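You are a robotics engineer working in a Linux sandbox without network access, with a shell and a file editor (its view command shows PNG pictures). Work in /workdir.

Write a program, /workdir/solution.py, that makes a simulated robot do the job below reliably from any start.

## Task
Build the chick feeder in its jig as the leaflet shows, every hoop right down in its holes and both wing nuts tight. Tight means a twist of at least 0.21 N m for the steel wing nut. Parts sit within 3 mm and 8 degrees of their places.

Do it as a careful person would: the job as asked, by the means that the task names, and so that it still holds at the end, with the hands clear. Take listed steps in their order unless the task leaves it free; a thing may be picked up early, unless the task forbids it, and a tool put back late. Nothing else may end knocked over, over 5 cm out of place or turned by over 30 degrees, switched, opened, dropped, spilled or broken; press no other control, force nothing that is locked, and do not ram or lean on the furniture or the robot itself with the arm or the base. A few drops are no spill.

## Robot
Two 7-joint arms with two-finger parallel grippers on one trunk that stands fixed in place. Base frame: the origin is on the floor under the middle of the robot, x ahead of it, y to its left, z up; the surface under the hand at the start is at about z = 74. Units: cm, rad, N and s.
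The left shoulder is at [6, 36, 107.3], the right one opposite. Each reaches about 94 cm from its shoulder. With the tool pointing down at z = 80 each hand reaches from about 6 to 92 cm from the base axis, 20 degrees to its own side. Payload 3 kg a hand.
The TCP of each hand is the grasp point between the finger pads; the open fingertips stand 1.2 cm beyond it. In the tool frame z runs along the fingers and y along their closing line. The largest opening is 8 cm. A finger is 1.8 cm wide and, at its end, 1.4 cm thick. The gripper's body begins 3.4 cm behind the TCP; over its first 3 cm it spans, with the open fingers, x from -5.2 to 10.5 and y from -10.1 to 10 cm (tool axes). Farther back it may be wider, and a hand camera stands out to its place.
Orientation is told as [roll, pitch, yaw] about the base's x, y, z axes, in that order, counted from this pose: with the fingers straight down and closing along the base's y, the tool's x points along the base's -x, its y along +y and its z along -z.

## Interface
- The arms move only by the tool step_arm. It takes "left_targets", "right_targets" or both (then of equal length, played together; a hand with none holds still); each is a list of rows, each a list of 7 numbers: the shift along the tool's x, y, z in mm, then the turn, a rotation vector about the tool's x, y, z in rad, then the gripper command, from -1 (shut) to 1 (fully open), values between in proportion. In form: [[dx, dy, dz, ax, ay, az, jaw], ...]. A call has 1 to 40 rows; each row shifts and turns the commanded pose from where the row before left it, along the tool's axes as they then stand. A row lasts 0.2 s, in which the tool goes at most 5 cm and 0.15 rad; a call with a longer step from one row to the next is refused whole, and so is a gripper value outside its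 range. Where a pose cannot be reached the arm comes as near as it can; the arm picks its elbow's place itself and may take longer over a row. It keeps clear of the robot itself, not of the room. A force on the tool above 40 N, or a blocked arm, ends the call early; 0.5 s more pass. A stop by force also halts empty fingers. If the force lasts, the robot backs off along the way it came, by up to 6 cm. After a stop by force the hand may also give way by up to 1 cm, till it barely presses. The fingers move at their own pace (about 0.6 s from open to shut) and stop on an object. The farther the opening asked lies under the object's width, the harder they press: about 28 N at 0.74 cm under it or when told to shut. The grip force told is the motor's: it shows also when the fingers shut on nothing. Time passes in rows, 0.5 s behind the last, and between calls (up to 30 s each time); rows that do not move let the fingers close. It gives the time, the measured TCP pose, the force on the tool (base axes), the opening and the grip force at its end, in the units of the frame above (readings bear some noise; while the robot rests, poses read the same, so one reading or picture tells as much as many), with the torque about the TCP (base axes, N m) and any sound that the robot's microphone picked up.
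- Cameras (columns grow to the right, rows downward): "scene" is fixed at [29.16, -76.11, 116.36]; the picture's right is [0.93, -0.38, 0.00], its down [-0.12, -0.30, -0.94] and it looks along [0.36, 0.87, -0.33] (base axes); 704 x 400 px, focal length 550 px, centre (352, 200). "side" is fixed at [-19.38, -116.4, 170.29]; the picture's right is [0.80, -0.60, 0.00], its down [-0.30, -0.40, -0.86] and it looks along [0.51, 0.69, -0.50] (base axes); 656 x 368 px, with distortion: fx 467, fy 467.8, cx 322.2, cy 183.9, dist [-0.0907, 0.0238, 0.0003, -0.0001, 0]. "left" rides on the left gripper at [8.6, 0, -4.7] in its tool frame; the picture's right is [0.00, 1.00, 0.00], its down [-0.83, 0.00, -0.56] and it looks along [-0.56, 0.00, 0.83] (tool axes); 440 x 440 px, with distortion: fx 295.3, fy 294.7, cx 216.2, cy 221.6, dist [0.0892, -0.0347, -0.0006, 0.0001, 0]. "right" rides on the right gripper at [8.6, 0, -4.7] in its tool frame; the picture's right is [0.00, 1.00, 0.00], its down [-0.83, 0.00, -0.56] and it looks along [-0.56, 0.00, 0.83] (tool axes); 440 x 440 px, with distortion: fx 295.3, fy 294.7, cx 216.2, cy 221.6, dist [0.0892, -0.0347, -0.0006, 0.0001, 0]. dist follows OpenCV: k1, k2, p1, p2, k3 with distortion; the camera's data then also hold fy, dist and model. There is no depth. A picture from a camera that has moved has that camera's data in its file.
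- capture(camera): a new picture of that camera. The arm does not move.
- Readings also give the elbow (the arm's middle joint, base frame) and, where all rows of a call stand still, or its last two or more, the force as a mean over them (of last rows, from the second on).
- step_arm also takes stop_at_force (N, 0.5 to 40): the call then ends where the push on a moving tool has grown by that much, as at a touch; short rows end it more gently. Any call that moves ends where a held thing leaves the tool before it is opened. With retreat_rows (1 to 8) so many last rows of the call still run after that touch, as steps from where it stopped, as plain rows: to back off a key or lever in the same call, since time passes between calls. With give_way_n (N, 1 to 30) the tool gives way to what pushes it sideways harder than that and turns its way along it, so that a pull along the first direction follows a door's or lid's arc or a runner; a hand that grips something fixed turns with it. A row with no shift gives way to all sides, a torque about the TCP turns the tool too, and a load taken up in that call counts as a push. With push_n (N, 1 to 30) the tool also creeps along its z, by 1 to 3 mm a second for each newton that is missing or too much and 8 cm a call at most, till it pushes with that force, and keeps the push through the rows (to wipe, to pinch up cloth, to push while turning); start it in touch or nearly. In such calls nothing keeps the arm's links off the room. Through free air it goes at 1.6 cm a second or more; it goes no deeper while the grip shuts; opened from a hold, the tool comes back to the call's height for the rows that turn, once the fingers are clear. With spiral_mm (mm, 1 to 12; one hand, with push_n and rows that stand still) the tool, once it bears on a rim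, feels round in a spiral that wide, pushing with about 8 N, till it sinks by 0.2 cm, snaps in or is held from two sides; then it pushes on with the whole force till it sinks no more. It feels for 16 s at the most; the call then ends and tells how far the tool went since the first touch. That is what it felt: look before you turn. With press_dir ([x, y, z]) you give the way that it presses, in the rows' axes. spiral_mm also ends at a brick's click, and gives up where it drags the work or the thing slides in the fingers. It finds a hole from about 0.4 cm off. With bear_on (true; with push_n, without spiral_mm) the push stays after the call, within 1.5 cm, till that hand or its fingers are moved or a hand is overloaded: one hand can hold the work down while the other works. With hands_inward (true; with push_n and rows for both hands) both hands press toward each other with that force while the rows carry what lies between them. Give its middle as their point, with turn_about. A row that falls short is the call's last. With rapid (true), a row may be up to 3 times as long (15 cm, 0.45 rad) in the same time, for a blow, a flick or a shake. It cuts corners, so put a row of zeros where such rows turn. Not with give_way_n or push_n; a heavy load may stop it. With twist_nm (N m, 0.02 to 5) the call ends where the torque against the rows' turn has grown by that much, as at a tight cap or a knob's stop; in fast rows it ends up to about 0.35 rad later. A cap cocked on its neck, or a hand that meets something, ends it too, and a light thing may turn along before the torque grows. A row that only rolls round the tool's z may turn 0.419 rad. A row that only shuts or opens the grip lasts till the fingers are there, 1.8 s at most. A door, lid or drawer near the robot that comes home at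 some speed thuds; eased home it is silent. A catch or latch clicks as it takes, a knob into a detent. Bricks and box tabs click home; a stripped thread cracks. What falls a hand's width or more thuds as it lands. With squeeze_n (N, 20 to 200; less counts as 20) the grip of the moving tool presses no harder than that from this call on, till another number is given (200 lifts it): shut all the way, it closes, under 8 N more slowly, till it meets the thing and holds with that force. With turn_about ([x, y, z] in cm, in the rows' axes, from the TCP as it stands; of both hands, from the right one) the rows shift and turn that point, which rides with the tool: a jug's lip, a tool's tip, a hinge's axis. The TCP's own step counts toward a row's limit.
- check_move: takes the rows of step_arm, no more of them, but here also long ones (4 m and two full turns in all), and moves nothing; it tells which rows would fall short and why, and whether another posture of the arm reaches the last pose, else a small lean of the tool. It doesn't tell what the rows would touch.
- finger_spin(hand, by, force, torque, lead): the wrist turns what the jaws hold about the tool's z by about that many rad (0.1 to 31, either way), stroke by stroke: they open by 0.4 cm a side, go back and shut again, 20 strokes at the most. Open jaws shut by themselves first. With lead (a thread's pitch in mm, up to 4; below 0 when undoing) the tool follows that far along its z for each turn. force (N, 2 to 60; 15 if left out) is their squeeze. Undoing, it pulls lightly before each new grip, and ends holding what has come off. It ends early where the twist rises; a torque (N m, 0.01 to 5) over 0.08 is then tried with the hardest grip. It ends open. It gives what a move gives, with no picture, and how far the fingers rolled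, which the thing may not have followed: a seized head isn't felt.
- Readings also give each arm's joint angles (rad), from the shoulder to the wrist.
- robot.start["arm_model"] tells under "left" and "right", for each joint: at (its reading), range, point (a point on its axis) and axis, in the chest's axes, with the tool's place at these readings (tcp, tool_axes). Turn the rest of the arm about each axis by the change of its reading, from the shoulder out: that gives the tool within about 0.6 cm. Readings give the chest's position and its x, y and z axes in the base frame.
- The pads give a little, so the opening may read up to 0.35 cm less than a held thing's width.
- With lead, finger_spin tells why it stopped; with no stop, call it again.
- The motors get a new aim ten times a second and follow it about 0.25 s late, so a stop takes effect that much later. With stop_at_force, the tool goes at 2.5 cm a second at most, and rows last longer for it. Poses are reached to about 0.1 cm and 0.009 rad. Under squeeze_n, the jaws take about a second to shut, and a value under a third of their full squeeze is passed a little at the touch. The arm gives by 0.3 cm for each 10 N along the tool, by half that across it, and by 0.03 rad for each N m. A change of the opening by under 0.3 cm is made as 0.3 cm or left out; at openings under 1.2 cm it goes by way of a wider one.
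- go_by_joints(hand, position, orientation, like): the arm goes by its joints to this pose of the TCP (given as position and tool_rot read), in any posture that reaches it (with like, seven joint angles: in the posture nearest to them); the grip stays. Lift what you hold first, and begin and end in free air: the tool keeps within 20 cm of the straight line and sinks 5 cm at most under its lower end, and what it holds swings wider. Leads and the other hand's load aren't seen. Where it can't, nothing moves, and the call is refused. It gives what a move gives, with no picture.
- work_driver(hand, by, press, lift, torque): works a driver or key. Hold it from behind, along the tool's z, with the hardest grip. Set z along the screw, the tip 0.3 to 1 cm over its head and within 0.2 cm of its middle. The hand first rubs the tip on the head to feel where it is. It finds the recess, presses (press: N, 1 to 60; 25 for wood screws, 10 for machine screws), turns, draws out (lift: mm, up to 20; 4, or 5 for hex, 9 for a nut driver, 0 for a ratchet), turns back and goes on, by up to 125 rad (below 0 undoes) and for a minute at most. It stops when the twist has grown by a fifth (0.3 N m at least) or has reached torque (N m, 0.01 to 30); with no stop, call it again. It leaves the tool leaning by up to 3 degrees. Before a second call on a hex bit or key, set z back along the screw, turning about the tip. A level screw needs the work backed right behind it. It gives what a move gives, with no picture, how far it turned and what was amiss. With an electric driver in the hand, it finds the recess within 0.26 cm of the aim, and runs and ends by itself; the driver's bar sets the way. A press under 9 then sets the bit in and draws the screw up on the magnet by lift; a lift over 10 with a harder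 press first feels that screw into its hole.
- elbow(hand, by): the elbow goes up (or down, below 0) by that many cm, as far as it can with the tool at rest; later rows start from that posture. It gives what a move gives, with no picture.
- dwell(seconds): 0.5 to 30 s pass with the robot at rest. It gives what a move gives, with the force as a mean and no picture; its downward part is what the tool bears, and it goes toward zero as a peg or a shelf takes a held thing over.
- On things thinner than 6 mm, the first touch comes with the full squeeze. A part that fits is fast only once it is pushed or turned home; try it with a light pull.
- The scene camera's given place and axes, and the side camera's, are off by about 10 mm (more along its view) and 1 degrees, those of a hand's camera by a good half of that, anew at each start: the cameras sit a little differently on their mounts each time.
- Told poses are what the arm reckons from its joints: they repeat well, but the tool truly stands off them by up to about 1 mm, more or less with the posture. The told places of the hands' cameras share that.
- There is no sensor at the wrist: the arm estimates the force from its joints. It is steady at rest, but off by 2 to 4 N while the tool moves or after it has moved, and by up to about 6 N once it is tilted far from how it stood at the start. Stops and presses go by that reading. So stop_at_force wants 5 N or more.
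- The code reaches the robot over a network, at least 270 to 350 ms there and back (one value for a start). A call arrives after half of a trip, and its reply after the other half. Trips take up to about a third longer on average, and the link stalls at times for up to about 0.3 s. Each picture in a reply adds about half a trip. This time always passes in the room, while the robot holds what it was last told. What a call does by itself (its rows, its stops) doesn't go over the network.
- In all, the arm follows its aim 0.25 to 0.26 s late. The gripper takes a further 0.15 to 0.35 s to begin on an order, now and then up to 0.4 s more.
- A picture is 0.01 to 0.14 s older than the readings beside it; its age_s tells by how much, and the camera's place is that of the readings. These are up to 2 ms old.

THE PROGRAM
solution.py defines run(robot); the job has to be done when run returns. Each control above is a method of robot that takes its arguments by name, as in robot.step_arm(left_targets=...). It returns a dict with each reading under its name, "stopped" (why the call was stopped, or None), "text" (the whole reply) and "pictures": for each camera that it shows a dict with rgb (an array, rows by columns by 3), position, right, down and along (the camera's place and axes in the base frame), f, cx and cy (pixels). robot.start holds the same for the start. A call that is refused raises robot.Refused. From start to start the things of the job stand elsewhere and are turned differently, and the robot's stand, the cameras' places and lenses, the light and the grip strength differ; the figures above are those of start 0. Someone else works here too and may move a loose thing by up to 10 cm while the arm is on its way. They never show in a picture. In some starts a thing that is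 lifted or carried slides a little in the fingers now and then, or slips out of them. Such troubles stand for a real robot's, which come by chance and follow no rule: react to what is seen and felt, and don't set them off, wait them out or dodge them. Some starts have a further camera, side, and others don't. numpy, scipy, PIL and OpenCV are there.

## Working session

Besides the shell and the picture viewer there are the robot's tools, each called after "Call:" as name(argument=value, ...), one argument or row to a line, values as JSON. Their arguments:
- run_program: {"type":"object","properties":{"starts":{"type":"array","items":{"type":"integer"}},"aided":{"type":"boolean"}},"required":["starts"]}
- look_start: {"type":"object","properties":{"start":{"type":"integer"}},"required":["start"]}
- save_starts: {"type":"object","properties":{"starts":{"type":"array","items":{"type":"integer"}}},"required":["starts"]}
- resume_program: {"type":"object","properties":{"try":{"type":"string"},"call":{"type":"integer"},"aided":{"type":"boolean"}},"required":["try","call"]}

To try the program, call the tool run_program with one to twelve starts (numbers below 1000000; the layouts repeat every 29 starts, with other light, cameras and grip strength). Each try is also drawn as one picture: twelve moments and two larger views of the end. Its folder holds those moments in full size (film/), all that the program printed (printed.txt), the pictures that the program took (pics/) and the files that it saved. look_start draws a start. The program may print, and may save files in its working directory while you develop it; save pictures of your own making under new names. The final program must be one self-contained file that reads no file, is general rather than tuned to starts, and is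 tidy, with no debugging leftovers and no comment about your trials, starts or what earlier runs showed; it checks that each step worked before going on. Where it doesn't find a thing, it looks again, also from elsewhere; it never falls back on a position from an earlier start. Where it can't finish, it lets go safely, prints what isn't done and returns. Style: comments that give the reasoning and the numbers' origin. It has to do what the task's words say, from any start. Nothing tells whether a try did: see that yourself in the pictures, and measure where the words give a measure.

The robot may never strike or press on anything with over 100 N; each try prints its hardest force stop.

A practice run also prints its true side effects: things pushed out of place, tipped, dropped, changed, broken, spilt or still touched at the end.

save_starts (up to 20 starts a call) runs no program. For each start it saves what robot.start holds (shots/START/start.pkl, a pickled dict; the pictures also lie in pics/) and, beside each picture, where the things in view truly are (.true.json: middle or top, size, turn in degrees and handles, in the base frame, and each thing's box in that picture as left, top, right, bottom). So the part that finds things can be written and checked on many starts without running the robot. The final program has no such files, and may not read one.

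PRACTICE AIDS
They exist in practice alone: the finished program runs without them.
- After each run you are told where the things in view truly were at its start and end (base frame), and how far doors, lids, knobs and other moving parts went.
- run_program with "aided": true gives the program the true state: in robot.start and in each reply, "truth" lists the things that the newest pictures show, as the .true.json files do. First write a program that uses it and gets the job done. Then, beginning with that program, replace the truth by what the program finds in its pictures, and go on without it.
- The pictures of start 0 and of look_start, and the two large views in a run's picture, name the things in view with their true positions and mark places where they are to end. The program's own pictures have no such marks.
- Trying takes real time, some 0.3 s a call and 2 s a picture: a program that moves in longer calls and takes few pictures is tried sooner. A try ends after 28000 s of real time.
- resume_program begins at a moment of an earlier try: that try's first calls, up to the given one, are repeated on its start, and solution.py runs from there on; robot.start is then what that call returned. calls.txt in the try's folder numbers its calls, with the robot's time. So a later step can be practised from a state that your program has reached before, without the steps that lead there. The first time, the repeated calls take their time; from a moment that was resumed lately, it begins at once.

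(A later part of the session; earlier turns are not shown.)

```bash
cd /workdir && wc -l src/*.py dev/*.py && cat dev/build.sh && cat dev/harness.py && cat dev/e10.py
```

```text
   102 src/10_base.py
   116 src/20_view.py
   142 src/25_edges.py
   117 src/30_hand.py
   124 src/35_parts.py
   118 src/40_trough.py
    95 src/50_bench.py
   166 src/55_search.py
   252 src/60_handle.py
    23 src/90_run.py
    28 dev/cal5.py
    46 dev/cam.py
    16 dev/e1.py
     7 dev/e10.py
    37 dev/e2.py
    27 dev/e3.py
    25 dev/e4.py
    21 dev/e5.py
    24 dev/e6.py
    37 dev/e7.py
    40 dev/e8.py
    21 dev/e9.py
    31 dev/harness.py
    61 dev/lib0.py
    12 dev/meas.py
    12 dev/mont.py
    18 dev/shape.py
    18 dev/show.py
  1255 dev/sol.py
    20 dev/t.py
    15 dev/truth.py
    59 dev/u.py
  3085 total
#!/bin/bash
cd /workdir; if [ -n "$1" ]; then cat src/*.py dev/harness.py dev/$1.py > solution.py; else cat src/*.py > solution.py; fi
cat src/*.py > dev/sol.py; python3 -m py_compile solution.py


# ---- dev harness
import pickle, time
np.set_printoptions(suppress=True,precision=3,linewidth=200)
LOG=[]; TAG=['']
_look=Hand.look
def _logged(s):
    r=s.robot.capture(camera=s.side); pic=r['pictures'][s.side]
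    import sys
    LOG.append(dict(tag=TAG[0] or sys._getframe(1).f_code.co_name,side=s.side,pic=pic,p=s.pose.p,R=s.pose.R,q=s.joints,open=s.opening,truth=r.get('truth'),mount=s.mount.copy(),hues=s.hues,aim=(s.aim.p,s.aim.R),hold=s.held and (s.held.name,s.hold.p,s.hold.R),t=s.reply['time_s'],trough=None if s.trough is None else (s.trough.p,s.trough.R)))
    s.truth=r.get('truth')
    return View(pic,s.mount,s.opening,s.hues)
Hand.look=_logged
def show(s,tag=''):
    print(tag,s.side[0],'t%.0f'%s.reply['time_s'],s.pose.p,np.round(np.degrees(s.reply[s.side+'_tool_rot']),1),'F',s.force,'M',s.moment,'op',s.opening,(s.reply['stopped'] or '')[:90])
def dump(): pickle.dump(LOG,open('log.pkl','wb'))
def run(robot):
    try: main(robot)
    finally: dump()

NOTES=[]; NOW=[0]
_read=Hand.read
def _rd(s,reply):
    _read(s,reply); NOW[0]=reply['time_s']
    if reply.get('stopped') and 'changed by as much' not in reply['stopped']: note('STOP '+reply['stopped'][:160])
Hand.read=_rd
def note(t): NOTES.append('%4.0f #%d %s'%(NOW[0],len(LOG)-1,t))
_dump=dump
def dump():
    _dump(); open('notes.txt','w').write('\n'.join(NOTES)+'\n')
def main(robot):
    B=Bench(robot); print('missing',prepare(B))
    for t in B.things: note(f'{t.name} {t.pose.p} {t.pose.yaw:.1f}')
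    try:
        build_in(B,'partition',PARTITION_SEATS); build_in(B,'hoop',HOOP_SEATS); build_in(B,'bracket',BRACKET_SEATS); build_in(B,'bar',BAR_SEATS)
    except Trouble as e: print('TROUBLE',e)
    for h in B.hands: B.park(h)
```

```bash
cd /workdir && cat runs/014_start5/notes.txt | cut -c1-220 | head -90
```

```text
  92 #24 trough [58.966 -6.964 79.347] 90.0
  92 #24 leaflet [85.027 -4.577 74.03 ] -88.0
  92 #24 rack [74.812  9.21  74.03 ] 85.4
  92 #24 hoop [73.906 -1.867 80.23 ] 175.3
  92 #24 hoop [74.159  1.19  80.23 ] 175.5
  92 #24 hoop [74.511  4.52  80.23 ] 175.3
  92 #24 hoop [74.68   7.566 80.23 ] 175.3
  92 #24 hoop [74.942 10.748 80.23 ] 175.4
  92 #24 hoop [75.193 13.937 80.23 ] 175.4
  92 #24 hoop [75.442 17.149 80.23 ] 175.3
  92 #24 hoop [75.748 20.466 80.23 ] 175.6
  92 #24 block [55.891 26.531 74.03 ] 56.7
  92 #24 partition [54.785 24.898 79.63 ] 146.8
  92 #24 partition [56.981 28.232 79.63 ] 146.7
  92 #24 bar [ 78.228 -24.317  74.88 ] 90.3
  92 #24 bracket [ 43.811 -22.209  74.03 ] -158.1
  92 #24 bracket [ 52.343 -45.533  74.03 ] 102.7
  92 #24 nut [ 71.6  -22.4   74.03] 120.0
  92 #24 nut [ 72.8  -16.4   74.03] 60.0
  92 #24 plan partition left [54.8 24.9 79.6] pitch 0 yaw -33
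 101 #26 resight partition 0.99 72 moved [-0.23  0.15  0.  ] 1.3
 107 #27 resight partition 0.85 30 moved [-0.01 -0.    0.  ] 0.1
 121 #29 trough right [ 0.01  0.02 -0.01] 0.04
 121 #29 trough left [-0.05  0.01 -0.03] -0.05
 121 #29 hold partition 0.65 [-0.08 -0.   -0.07] [ 0.1  0.1 -0.2]
 126 #29 probe [0. 0. 0.] False 0.51 F [1.6 0.8 1.9]
 131 #29 home True 0.29 F [-0.3  2.8  3.4]
 134 #31 trough right [ 0.03  0.01 -0.  ] -0.07
 134 #31 trough left [ 0.    0.02 -0.03] -0.10
 134 #31 hold partition 0.69 [ 0.05 -0.    0.01] [ 0.2  0.5 -0. ]
 140 #31 probe [0. 0. 0.] False 0.41 F [1.1 0.8 0.6]
 145 #31 home True 0.31 F [0.7 4.2 1.6]
 148 #33 trough right [ 0.02 -0.   -0.  ] -0.04
 148 #33 trough left [ 0.04 -0.    0.01] -0.03
 148 #33 hold partition 0.69 [-0.05 -0.   -0.  ] [ 0.2 -0.7 -0. ]
 156 #33 probe [0.09 0.   0.  ] False 0.42 F [-0.5  1.5  0.6]
 162 #33 home True 0.30 F [0.8 0.5 1.9]
 166 #35 trough right [ 0.04  0.07 -0.  ] 0.10
 166 #35 trough left [ 0.03  0.07 -0.01] 0.10
 166 #35 hold partition 0.71 [ 0.04 -0.01  0.02] [-0.   0.5 -0.2]
 171 #35 probe [0.045 0.078 0.   ] False 0.46 F [1.1 0.6 0.7]
 176 #35 home True 0.34 F [0.8 0.1 3.4]
 179 #37 trough right [-0.01 -0.    0.  ] 0.01
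 179 #37 trough left [ 0.   -0.01 -0.01] 0.04
 179 #37 hold partition 0.74 [ 0.01 -0.   -0.  ] [ 0.3  0.1 -0. ]
 184 #37 probe [-0.045  0.078  0.   ] False 0.44 F [ 0.1 -0.5 -1.1]
 190 #37 home True 0.34 F [-0.6  1.5  1.4]
 193 #39 trough right [-0.01  0.    0.  ] 0.00
 193 #39 trough left [0.01 0.02 0.02] -0.01
 193 #39 hold partition 0.73 [-0.03 -0.01  0.01] [-0.   0.1 -0.1]
 200 #39 probe [-0.09  0.    0.  ] False 0.45 F [0.8 1.4 1.8]
 206 #39 home True 0.35 F [1.2 1.  2.8]
 209 #41 trough right [ 0. -0. -0.] -0.00
 209 #41 trough left [-0.02 -0.02 -0.01] -0.01
 209 #41 hold partition 0.76 [ 0.    0.   -0.04] [ 0.1 -0.7  0.1]
 217 #41 probe [-0.045 -0.078  0.   ] True 0.20 F [ 1.4  2.1 -0.1]
 224 #41 home True 0.30 F [0.1 1.2 0.5]
 227 #43 trough right [ 0.01  0.   -0.  ] 0.00
 227 #43 trough left [ 0.01  0.01 -0.01] -0.02
 227 #43 hold partition 0.69 [-0.   -0.01  0.04] [ 0.1  0.3 -0. ]
 233 #43 probe [ 0.045 -0.078  0.   ] True 0.05 F [0.  2.2 1.8]
 234 #45 trough right [ 0.  0. -0.] -0.01
 234 #45 trough left [-0.02  0.02  0.  ] 0.04
 234 #45 hold partition 0.69 [ 0.06 -0.01 -0.04] [-0.3 -0.3 -0.1]
 239 #45 probe [0.18 0.   0.  ] True 0.08 F [0.2 0.5 1.8]
 240 #47 trough right [ 0. -0. -0.] 0.01
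 240 #47 trough left [ 0.03 -0.01  0.01] -0.01
 240 #47 hold partition 0.70 [-0.08  0.    0.03] [0.2 0.1 0.1]
 248 #47 probe [0.127 0.127 0.   ] False 0.39 F [-0.1  1.   0.8]
 254 #47 home True 0.33 F [ 0.8  1.1 -0.6]
 258 #49 trough right [-0.06 -0.01  0.  ] 0.08
 258 #49 trough left [-0.08 -0.03 -0.01] 0.06
 258 #49 hold partition 0.71 [ 0.01  0.   -0.02] [ 0.2 -0.3  0. ]
 264 #49 probe [0.   0.18 0.  ] False 0.46 F [-0.4 -0.4  1.1]
 270 #49 home True 0.33 F [ 0.6 -2.9  2. ]
 273 #51 trough right [ 0.02  0.   -0.  ] -0.07
 273 #51 trough left [0.03 0.03 0.01] -0.02
 273 #51 hold partition 0.71 [ 0.02 -0.01  0.  ] [-0.4 -0.3 -0.1]
 280 #51 probe [-0.127  0.127  0.   ] False 0.49 F [1.7 0.5 2.3]
 285 #51 home True 0.32 F [1.3 0.9 3.3]
 288 #53 trough right [ 0.02 -0.   -0.  ] -0.06
 288 #53 trough left [ 0.02 -0.04 -0.01] -0.09
 288 #53 hold partition 0.68 [-0.06  0.   -0.01] [ 0.3 -0.1  0.1]
 294 #53 probe [-0.18  0.    0.  ] False 0.43 F [0.  2.1 1.3]
 300 #53 home True 0.33 F [0.3 1.6 3.4]
 302 #55 trough right [ 0.01 -0.06  0.  ] 0.03
 302 #55 trough left [ 0.02 -0.01  0.01] 0.03
 302 #55 hold partition 0.69 [ 0.02 -0.    0.  ] [-0.3  0.3 -0. ]
 308 #55 probe [-0.127 -0.127  0.   ] True 0.11 F [-1.   2.1  1.4]
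 309 #57 trough right [-0. -0.  0.] 0.00
```

```bash
cd /workdir && cat src/10_base.py src/20_view.py src/25_edges.py
```

```text
"""Builds the chick feeder in its jig, in the leaflet's order: two partitions,
eight hoops, two fork brackets, two wing nuts, the spinner bar.

Everything is found with the hand cameras, which are first calibrated on the
trough's hole pattern.  Lengths are in cm and angles in degrees unless noted.
The parts' sizes were measured in rectified close-ups; the hand's come from the
robot's description and from pictures of it.
"""
import functools
import itertools
from dataclasses import dataclass

import cv2
import numpy as np
from scipy.ndimage import map_coordinates
from scipy.optimize import least_squares, minimize
from scipy.spatial import cKDTree
from scipy.spatial.transform import Rotation

X, Y, Z = np.eye(3)
TOOL_DOWN = np.diag([-1.0, 1.0, -1.0])   # the tool's axes at roll = pitch = yaw = 0
CAMERA_AT = np.array([8.6, 0.0, -4.7])   # the hand camera, in the tool frame
CAMERA_ALONG = np.array([-0.5635, 0.0, 0.8261])
SHOULDER = {"left": np.array([6.0, 36.0, 107.3]), "right": np.array([6.0, -36.0, 107.3])}
BENCH = 74.0                             # as told; the trough's measured height refines it
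FINGERTIP = 1.2                          # beyond the TCP


class Trouble(Exception):
    """A step did not work and cannot be mended."""


# ------------------------------------------------------------------ geometry

def turn(axis, degrees):
    return Rotation.from_rotvec(np.radians(degrees) * np.asarray(axis, float)).as_matrix()


def down(yaw=0.0, pitch=0.0, roll=0.0):
    """Tool axes for fingers down.  A positive pitch lifts the camera's side."""
    return turn(Z, yaw) @ turn(Y, pitch) @ turn(X, roll) @ TOOL_DOWN


def heading(degrees):
    return turn(Z, degrees) @ X


def bearing(v):
    return float(np.degrees(np.arctan2(v[1], v[0])))


def wrap(degrees, period=360.0):
    return (degrees + period / 2) % period - period / 2


def norm(v):
    return np.linalg.norm(v, axis=-1)


def at_height(p, z):
    return np.array([p[0], p[1], z], float)


def angle_between(a, b):
    return np.degrees(Rotation.from_matrix(a.T @ b).magnitude())


class Pose:
    """A rigid frame: origin p and axes R (as columns)."""

    def __init__(self, p, R=np.eye(3)):
        self.p, self.R = np.array(p, float), np.array(R, float)

    def __call__(self, points):
        return np.asarray(points, float) @ self.R.T + self.p

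    def __matmul__(self, other):
        return Pose(self(other.p), self.R @ other.R)

    def inv(self):
        return Pose(-self.R.T @ self.p, self.R.T)

    def shifted(self, d):
        return Pose(self.p + d, self.R)

    def turned(self, axis, degrees, about):
        R = turn(axis, degrees)
        return Pose(about + R @ (self.p - about), R @ self.R)

    def nudged(self, v):
        """Shifted by v[:3] and turned by the rotation vector v[3:] (rad), in its own axes."""
        return self @ Pose(v[:3], Rotation.from_rotvec(v[3:6]).as_matrix())

    @property
    def yaw(self):
        return bearing(self.R[:, 0])


def flat(p, yaw):
    return Pose(p, turn(Z, yaw))


# ------------------------------------------------------------------ pictures

class View:
    """One picture of a hand camera, with that camera's calibrated place."""

    def __init__(self, picture, mount, opening, hues):
        self.rgb = np.asarray(picture["rgb"])
        self.opening, self.hues = opening, hues
        u, _, vt = np.linalg.svd(np.column_stack([picture[k] for k in ("right", "down", "along")]))
        self.told = Pose(picture["position"], u @ vt)
        self.K = np.array([[picture["f"], 0, picture["cx"]],
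                           [0, picture.get("fy", picture["f"]), picture["cy"]], [0, 0, 1.0]])
        self.dist = np.array(picture.get("dist", np.zeros(5)), float)
        self.cam = self.told.nudged(mount)
        # Logarithms make contrasts the same in light and shade; the 12 keeps
        # the grain of the darkest parts down.
        self.logs = np.log(self.rgb.astype(np.float32) + 12)
        self.bright = self.logs.mean(2)

    def gradients(self):
        """The change per pixel, across and down, of brightness and of two hues, as shares of the brightness."""
        red, green, blue = cv2.split(self.rgb.astype(np.float32))
        light = (red + green + blue) / 3
        level = cv2.GaussianBlur(light, (0, 0), 2.0) + 12
        # Shadows and grain change the brightness alone, so the hues count more.
        hues = [(one - other) / (cv2.GaussianBlur(light, (0, 0), 0.7) + 12) for one, other in ((red, blue), (red, green))]
        hues = cv2.GaussianBlur(np.dstack(hues), (0, 0), 0.9)
        light = cv2.GaussianBlur(light, (0, 0), 0.6)
        return [np.dstack([cv2.Sobel(light, -1, i, j) / level, cv2.Sobel(hues, -1, i, j) * np.float32([1.5, 0.7])]) / 8
                for i, j in ((1, 0), (0, 1))]

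    def hue(self):
        """Log red over blue and log red over green."""
        logs = np.log(cv2.GaussianBlur(self.rgb.astype(np.float32), (0, 0), 0.8) + 12)
        return logs[..., :1] - logs[..., [2, 1]]

    def material(self, name):
        """From -1 to 1: how much each pixel looks like a material.  Warmth is 0 for steel and 1 for the bench."""
        steel, bench = self.hues
        warmth = (self.hue[..., 0] - steel[0]) / (bench[0] - steel[0])
        red = (self.hue[..., 1] - bench[1] - 0.25) / 0.1
        likeness = {"steel": (0.55 - warmth) / 0.2, "paper": (0.65 - warmth) / 0.15, "red": red,
                    "pine": np.minimum((warmth - 1.33) / 0.2, -red)}[name]
        return np.clip(likeness, -1, 1).astype(np.float32)

    def project(self, points):
        q = (np.asarray(points, float) - self.cam.p) @ self.cam.R
        depth = np.maximum(q[..., 2], 1e-3)
        x, y = np.clip(q[..., 0] / depth, -1.3, 1.3), np.clip(q[..., 1] / depth, -1.3, 1.3)
        r2, (k1, k2, p1, p2, k3) = x * x + y * y, self.dist
        gain = 1 + r2 * (k1 + r2 * (k2 + r2 * k3))
        u = x * gain + 2 * p1 * x * y + p2 * (r2 + 2 * x * x)
        v = y * gain + p1 * (r2 + 2 * y * y) + 2 * p2 * x * y
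        return np.stack([self.K[0, 0] * u + self.K[0, 2], self.K[1, 1] * v + self.K[1, 2]], -1)

    def on_level(self, pixels, z):
        """Where the pixels' rays meet the height z."""
        pixels = np.asarray(pixels, float)
        xy = cv2.undistortPoints(pixels.reshape(-1, 1, 2), self.K, self.dist).reshape(-1, 2)
        rays = np.c_[xy, np.ones(len(xy))] @ self.cam.R.T
        points = self.cam.p + rays * ((z - self.cam.p[2]) / np.minimum(rays[:, 2], -1e-3))[:, None]
        return points.reshape(pixels.shape[:-1] + (3,))

    def shows(self, pixels, border=4, fingers=True):
        """True for pixels in the picture and not behind the hand's own fingers."""
        u, v = pixels[..., 0], pixels[..., 1]
        rows, columns = self.bright.shape
        inside = (u > border) & (u < columns - border) & (v > border) & (v < rows - border)
        # The fingers fill the rows from 305 down.  Their inner edges lie 26 px
        # from the middle column per cm of half opening; 14 px covers the mount's error.
        between = np.abs(u - self.K[0, 2]) < 13 * self.opening - 14
        return inside & ((v < 305) | between | (not fingers))

    def sample(self, image, points):
        uv = self.project(points).astype(np.float32)
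        return cv2.remap(image, uv[..., 0], uv[..., 1], cv2.INTER_LINEAR, borderMode=cv2.BORDER_REPLICATE)


def patch(pose, half_x, half_y, step):
    """A grid of points in a pose's xy plane, indexed [x, y]."""
    nx, ny = int(round(half_x / step)), int(round(half_y / step))
    x, y = np.meshgrid(np.arange(-nx, nx + 1) * step, np.arange(-ny, ny + 1) * step, indexing="ij")
    return pose(np.stack([x, y, 0 * x], -1))


def dark_dots(view, z, diameter):
    """Places at the height z of round spots that are darker than all around them."""
    distance = norm(view.on_level(view.K[:2, 2], z) - view.cam.p)
    sigma = float(np.clip(0.33 * diameter * view.K[0, 0] / distance, 1.0, 4.0))
    g = cv2.GaussianBlur(view.bright, (0, 0), sigma)
    xx, yy, xy = (cv2.Sobel(g, cv2.CV_32F, i, j, ksize=3) / 4 for i, j in ((2, 0), (0, 2), (1, 1)))
    # The Hessian's smaller eigenvalue is large for a dot and near zero for a line.
    strength = ((xx + yy) / 2 - np.hypot((xx - yy) / 2, xy)) * sigma ** 2
    peaks = (strength == cv2.dilate(strength, np.ones((5, 5)))) & (strength > 0.02)
    pixels = np.argwhere(peaks)[np.argsort(-strength[peaks])][:, ::-1].astype(float)
    pixels = pixels[view.shows(pixels)][:150]
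    return view.on_level(pixels, z) if len(pixels) else np.zeros((0, 3))


def dot_centre(view, guess, diameter):
    """The centroid of a dark round spot near a place, or None if there is none."""
    place = np.array(guess, float)
    for _ in range(4):
        grid = patch(Pose(place), 1.1 * diameter, 1.1 * diameter, diameter / 16)
        radius = norm(grid - place) / diameter
        level = np.exp(view.sample(view.bright, grid))
        around, core = np.median(level[(radius > 0.85) & (radius < 1.05)]), np.percentile(level[radius < 0.6], 10)
        if core > 0.8 * around:
            return None
        # Clipped, so that light that falls into part of a hole does not pull the centroid.
        weight = np.clip((0.87 * around - level) / (0.87 * around - max(core, 0.55 * around)), 0, 1) * (radius < 0.92)
        place = (grid * weight[..., None]).sum((0, 1)) / weight.sum()
    return place if norm(place - guess) < 0.7 * diameter else None


# ------------------------------------------------- fitting outlines to pictures

class Outline:
    """A part's edges as rows of: point, direction, the normals of the two faces that meet, radius.

    A radius marks the axis of a wire or pin, which shows as a pair of edges.
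    """

    def __init__(self, *parts):
        self.rows = np.vstack([part.rows if isinstance(part, Outline) else part for part in parts])
        self.points, self.radius = self.rows[:, :3], self.rows[:, 12]

    def placed(self, pose):
        turned = (self.rows[:, :12].reshape(-1, 4, 3) @ pose.R.T).reshape(-1, 12)
        turned[:, :3] += pose.p
        return Outline(np.c_[turned, self.radius])

    def where(self, keep):
        return Outline(self.rows[keep])


def edge(a, b, faces=((0, 0, 0), (0, 0, 0)), radius=0.0, spacing=0.25):
    a, b = np.array(a, float), np.array(b, float)
    n = max(1, int(round(norm(b - a) / spacing)))
    points = a + (b - a) * (np.arange(n)[:, None] + 0.5) / n
    return Outline(np.c_[points, np.tile(np.r_[(b - a) / norm(b - a), faces[0], faces[1], radius], (n, 1))])


def prism(corners, through, spacing=0.25, ribs=True):
    """The outline of a flat polygon drawn out along a vector."""
    corners, through = np.array(corners, float), np.array(through, float)
    ahead, cap = np.roll(corners, -1, axis=0), through / norm(through)
    sides = np.cross(ahead - corners, cap) * np.sign(np.cross(corners, ahead).sum(0) @ cap)
    sides /= norm(sides)[:, None]
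    edges = []
    for i, (a, b) in enumerate(zip(corners, ahead)):
        edges += [edge(a, b, (sides[i], -cap), 0, spacing), edge(a + through, b + through, (sides[i], cap), 0, spacing)]
        if ribs:
            edges.append(edge(a, a + through, (sides[i - 1], sides[i]), 0, spacing))
    return Outline(*edges)


def cuboid(low, high, spacing=0.25):
    (x0, y0, z0), (x1, y1, z1) = low, high
    return prism([[x0, y0, z0], [x1, y0, z0], [x1, y1, z0], [x0, y1, z0]], (z1 - z0) * Z, spacing)


def hidden(points, eye, boxes):
    """True for points that lie behind one of some boxes (pose, low corner, high corner)."""
    covered = np.zeros(len(points), bool)
    for pose, low, high in boxes:
        start, end = pose.inv()(eye), pose.inv()(points)
        way = np.where(np.abs(end - start) < 1e-9, 1e-9, end - start)
        t0, t1 = (np.add(low, 0.02) - start) / way, (np.subtract(high, 0.02) - start) / way
        enter, leave = np.minimum(t0, t1).max(1), np.maximum(t0, t1).min(1)
        covered |= (enter < leave) & (enter < 1 - 0.05 / norm(way)) & (enter > 0)
    return covered


def edge_profiles(view, outline, reach, boxes=(), anywhere=False):
    """Edge strength across a placed outline's visible points, in half pixels up to a reach.

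    Returns the points' indices, their pixels, the normals there, the offsets and the strengths.
    """
    points, along, to_eye = outline.points, outline.rows[:, 3:6], view.cam.p - outline.points
    facing = np.maximum((outline.rows[:, 6:9] * to_eye).sum(1), (outline.rows[:, 9:12] * to_eye).sum(1))
    pixels = view.project(points)
    tangent = view.project(points + 0.02 * along) - pixels
    scale = view.K[0, 0] / np.maximum(-to_eye @ view.cam.R[:, 2], 1)
    # An edge that runs toward the camera is only a spot in the picture.
    good = (facing >= 0) & (norm(tangent) > 0.004 * scale) & view.shows(pixels, fingers=not anywhere)
    good[good] = ~hidden(points[good], view.cam.p, boxes)
    index = np.flatnonzero(good)
    offsets = np.arange(-2 * reach, 2 * reach + 1) / 2
    if not len(index):
        return index, pixels[index], pixels[index], offsets, np.zeros((0, len(offsets)))
    pixels, tangent = pixels[index], tangent[index] / norm(tangent[index])[:, None]
    normal = tangent[:, ::-1] * [1, -1]
    across = np.cross(along[index], to_eye[index])
    across *= (outline.radius[index] / norm(across))[:, None]
    width = np.abs(((view.project(points[index] + across) - pixels) * normal).sum(1))

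    def strength(shift):
        uv = (pixels[:, None] + (offsets + shift[:, None])[..., None] * normal[:, None]).astype(np.float32)
        gx, gy = (cv2.remap(g, uv[..., 0], uv[..., 1], cv2.INTER_LINEAR) for g in view.gradients)
        return np.maximum(norm(gx * normal[:, None, :1] + gy * normal[:, None, 1:])
                          - 0.7 * norm(gx * tangent[:, None, :1] + gy * tangent[:, None, 1:]), 0)

    strengths = np.sqrt(strength(-width) * strength(width)) if width.any() else strength(width)
    return index, pixels, normal, offsets, strengths


def match_edges(view, outline, reach, boxes=(), anywhere=False):
    """For a placed outline's points: indices, the nearest clear edge's pixel, normal, and weight."""
    index, pixels, normal, offsets, strengths = edge_profiles(view, outline, reach, boxes, anywhere)
    left, middle, right = strengths[:, :-2], strengths[:, 1:-1], strengths[:, 2:]
    # Saturated, so that a highlight does not outweigh the true edge beside it.
    merit = np.tanh(middle / 0.12) * np.exp(-(offsets[1:-1] / reach) ** 2) * ((middle >= left) & (middle > right))
    rows, best = np.arange(len(index)), merit.argmax(1)
    a, b, c = left[rows, best], middle[rows, best], right[rows, best]
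    shift = offsets[1:-1][best] + 0.25 * (a - c) / np.minimum(a - 2 * b + c, -1e-9)
    weight = np.where((merit[rows, best] > 0) & (b > 0.015), np.tanh(b / 0.06), 0)
    return index, pixels + np.clip(shift, -reach, reach)[:, None] * normal, normal, weight


def support(views, outline, boxes=()):
    """The share of a placed outline's visible points that lie on an edge, and their number."""
    hits = np.concatenate([np.tanh(edge_profiles(view, outline, 1, boxes)[4].max(1) / 0.06) for view in views])
    return (float(hits.mean()) if len(hits) else 0.0), len(hits)


def fit_outline(views, outline, place, spread, reaches=(6, 4, 2, 2), boxes=lambda pose: ()):
    """Lays an outline on the pictures' edges.

    place(v) is the pose for the free values v, which start at zero; spread tells how
    far each may well be off.  Returns the pose and the support that it finds.
    """
    v = np.zeros(len(spread))
    for reach in reaches:
        pose = place(v)
        matches = [match_edges(view, outline.placed(pose), reach, boxes(pose)) for view in views]

        def errors(v):
            points = place(v)(outline.points)
            return np.concatenate([((view.project(points[index]) - pixels) * normal).sum(1) * np.sqrt(weight)
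                                   for view, (index, pixels, normal, weight) in zip(views, matches)])

        for _ in range(4):
            error = errors(v)
            slopes = np.column_stack([(errors(v + 1e-3 * step) - error) / 1e-3 for step in np.diag(spread)])
            trust = 1 / (1 + (error / (0.25 * reach)) ** 2)
            v = v - spread * np.linalg.solve((slopes.T * trust) @ slopes + np.eye(len(v)),
                                             (slopes.T * trust) @ error + v / spread)
    pose = place(v)
    return pose, support(views, outline.placed(pose), boxes(pose))[0]


def sliding(pose):
    """For fit_outline: a thing that stands on a level and may lie shifted and turned."""
    return lambda v: flat(pose.p + [v[0], v[1], 0], v[2]) @ Pose([0, 0, 0], pose.R)
```

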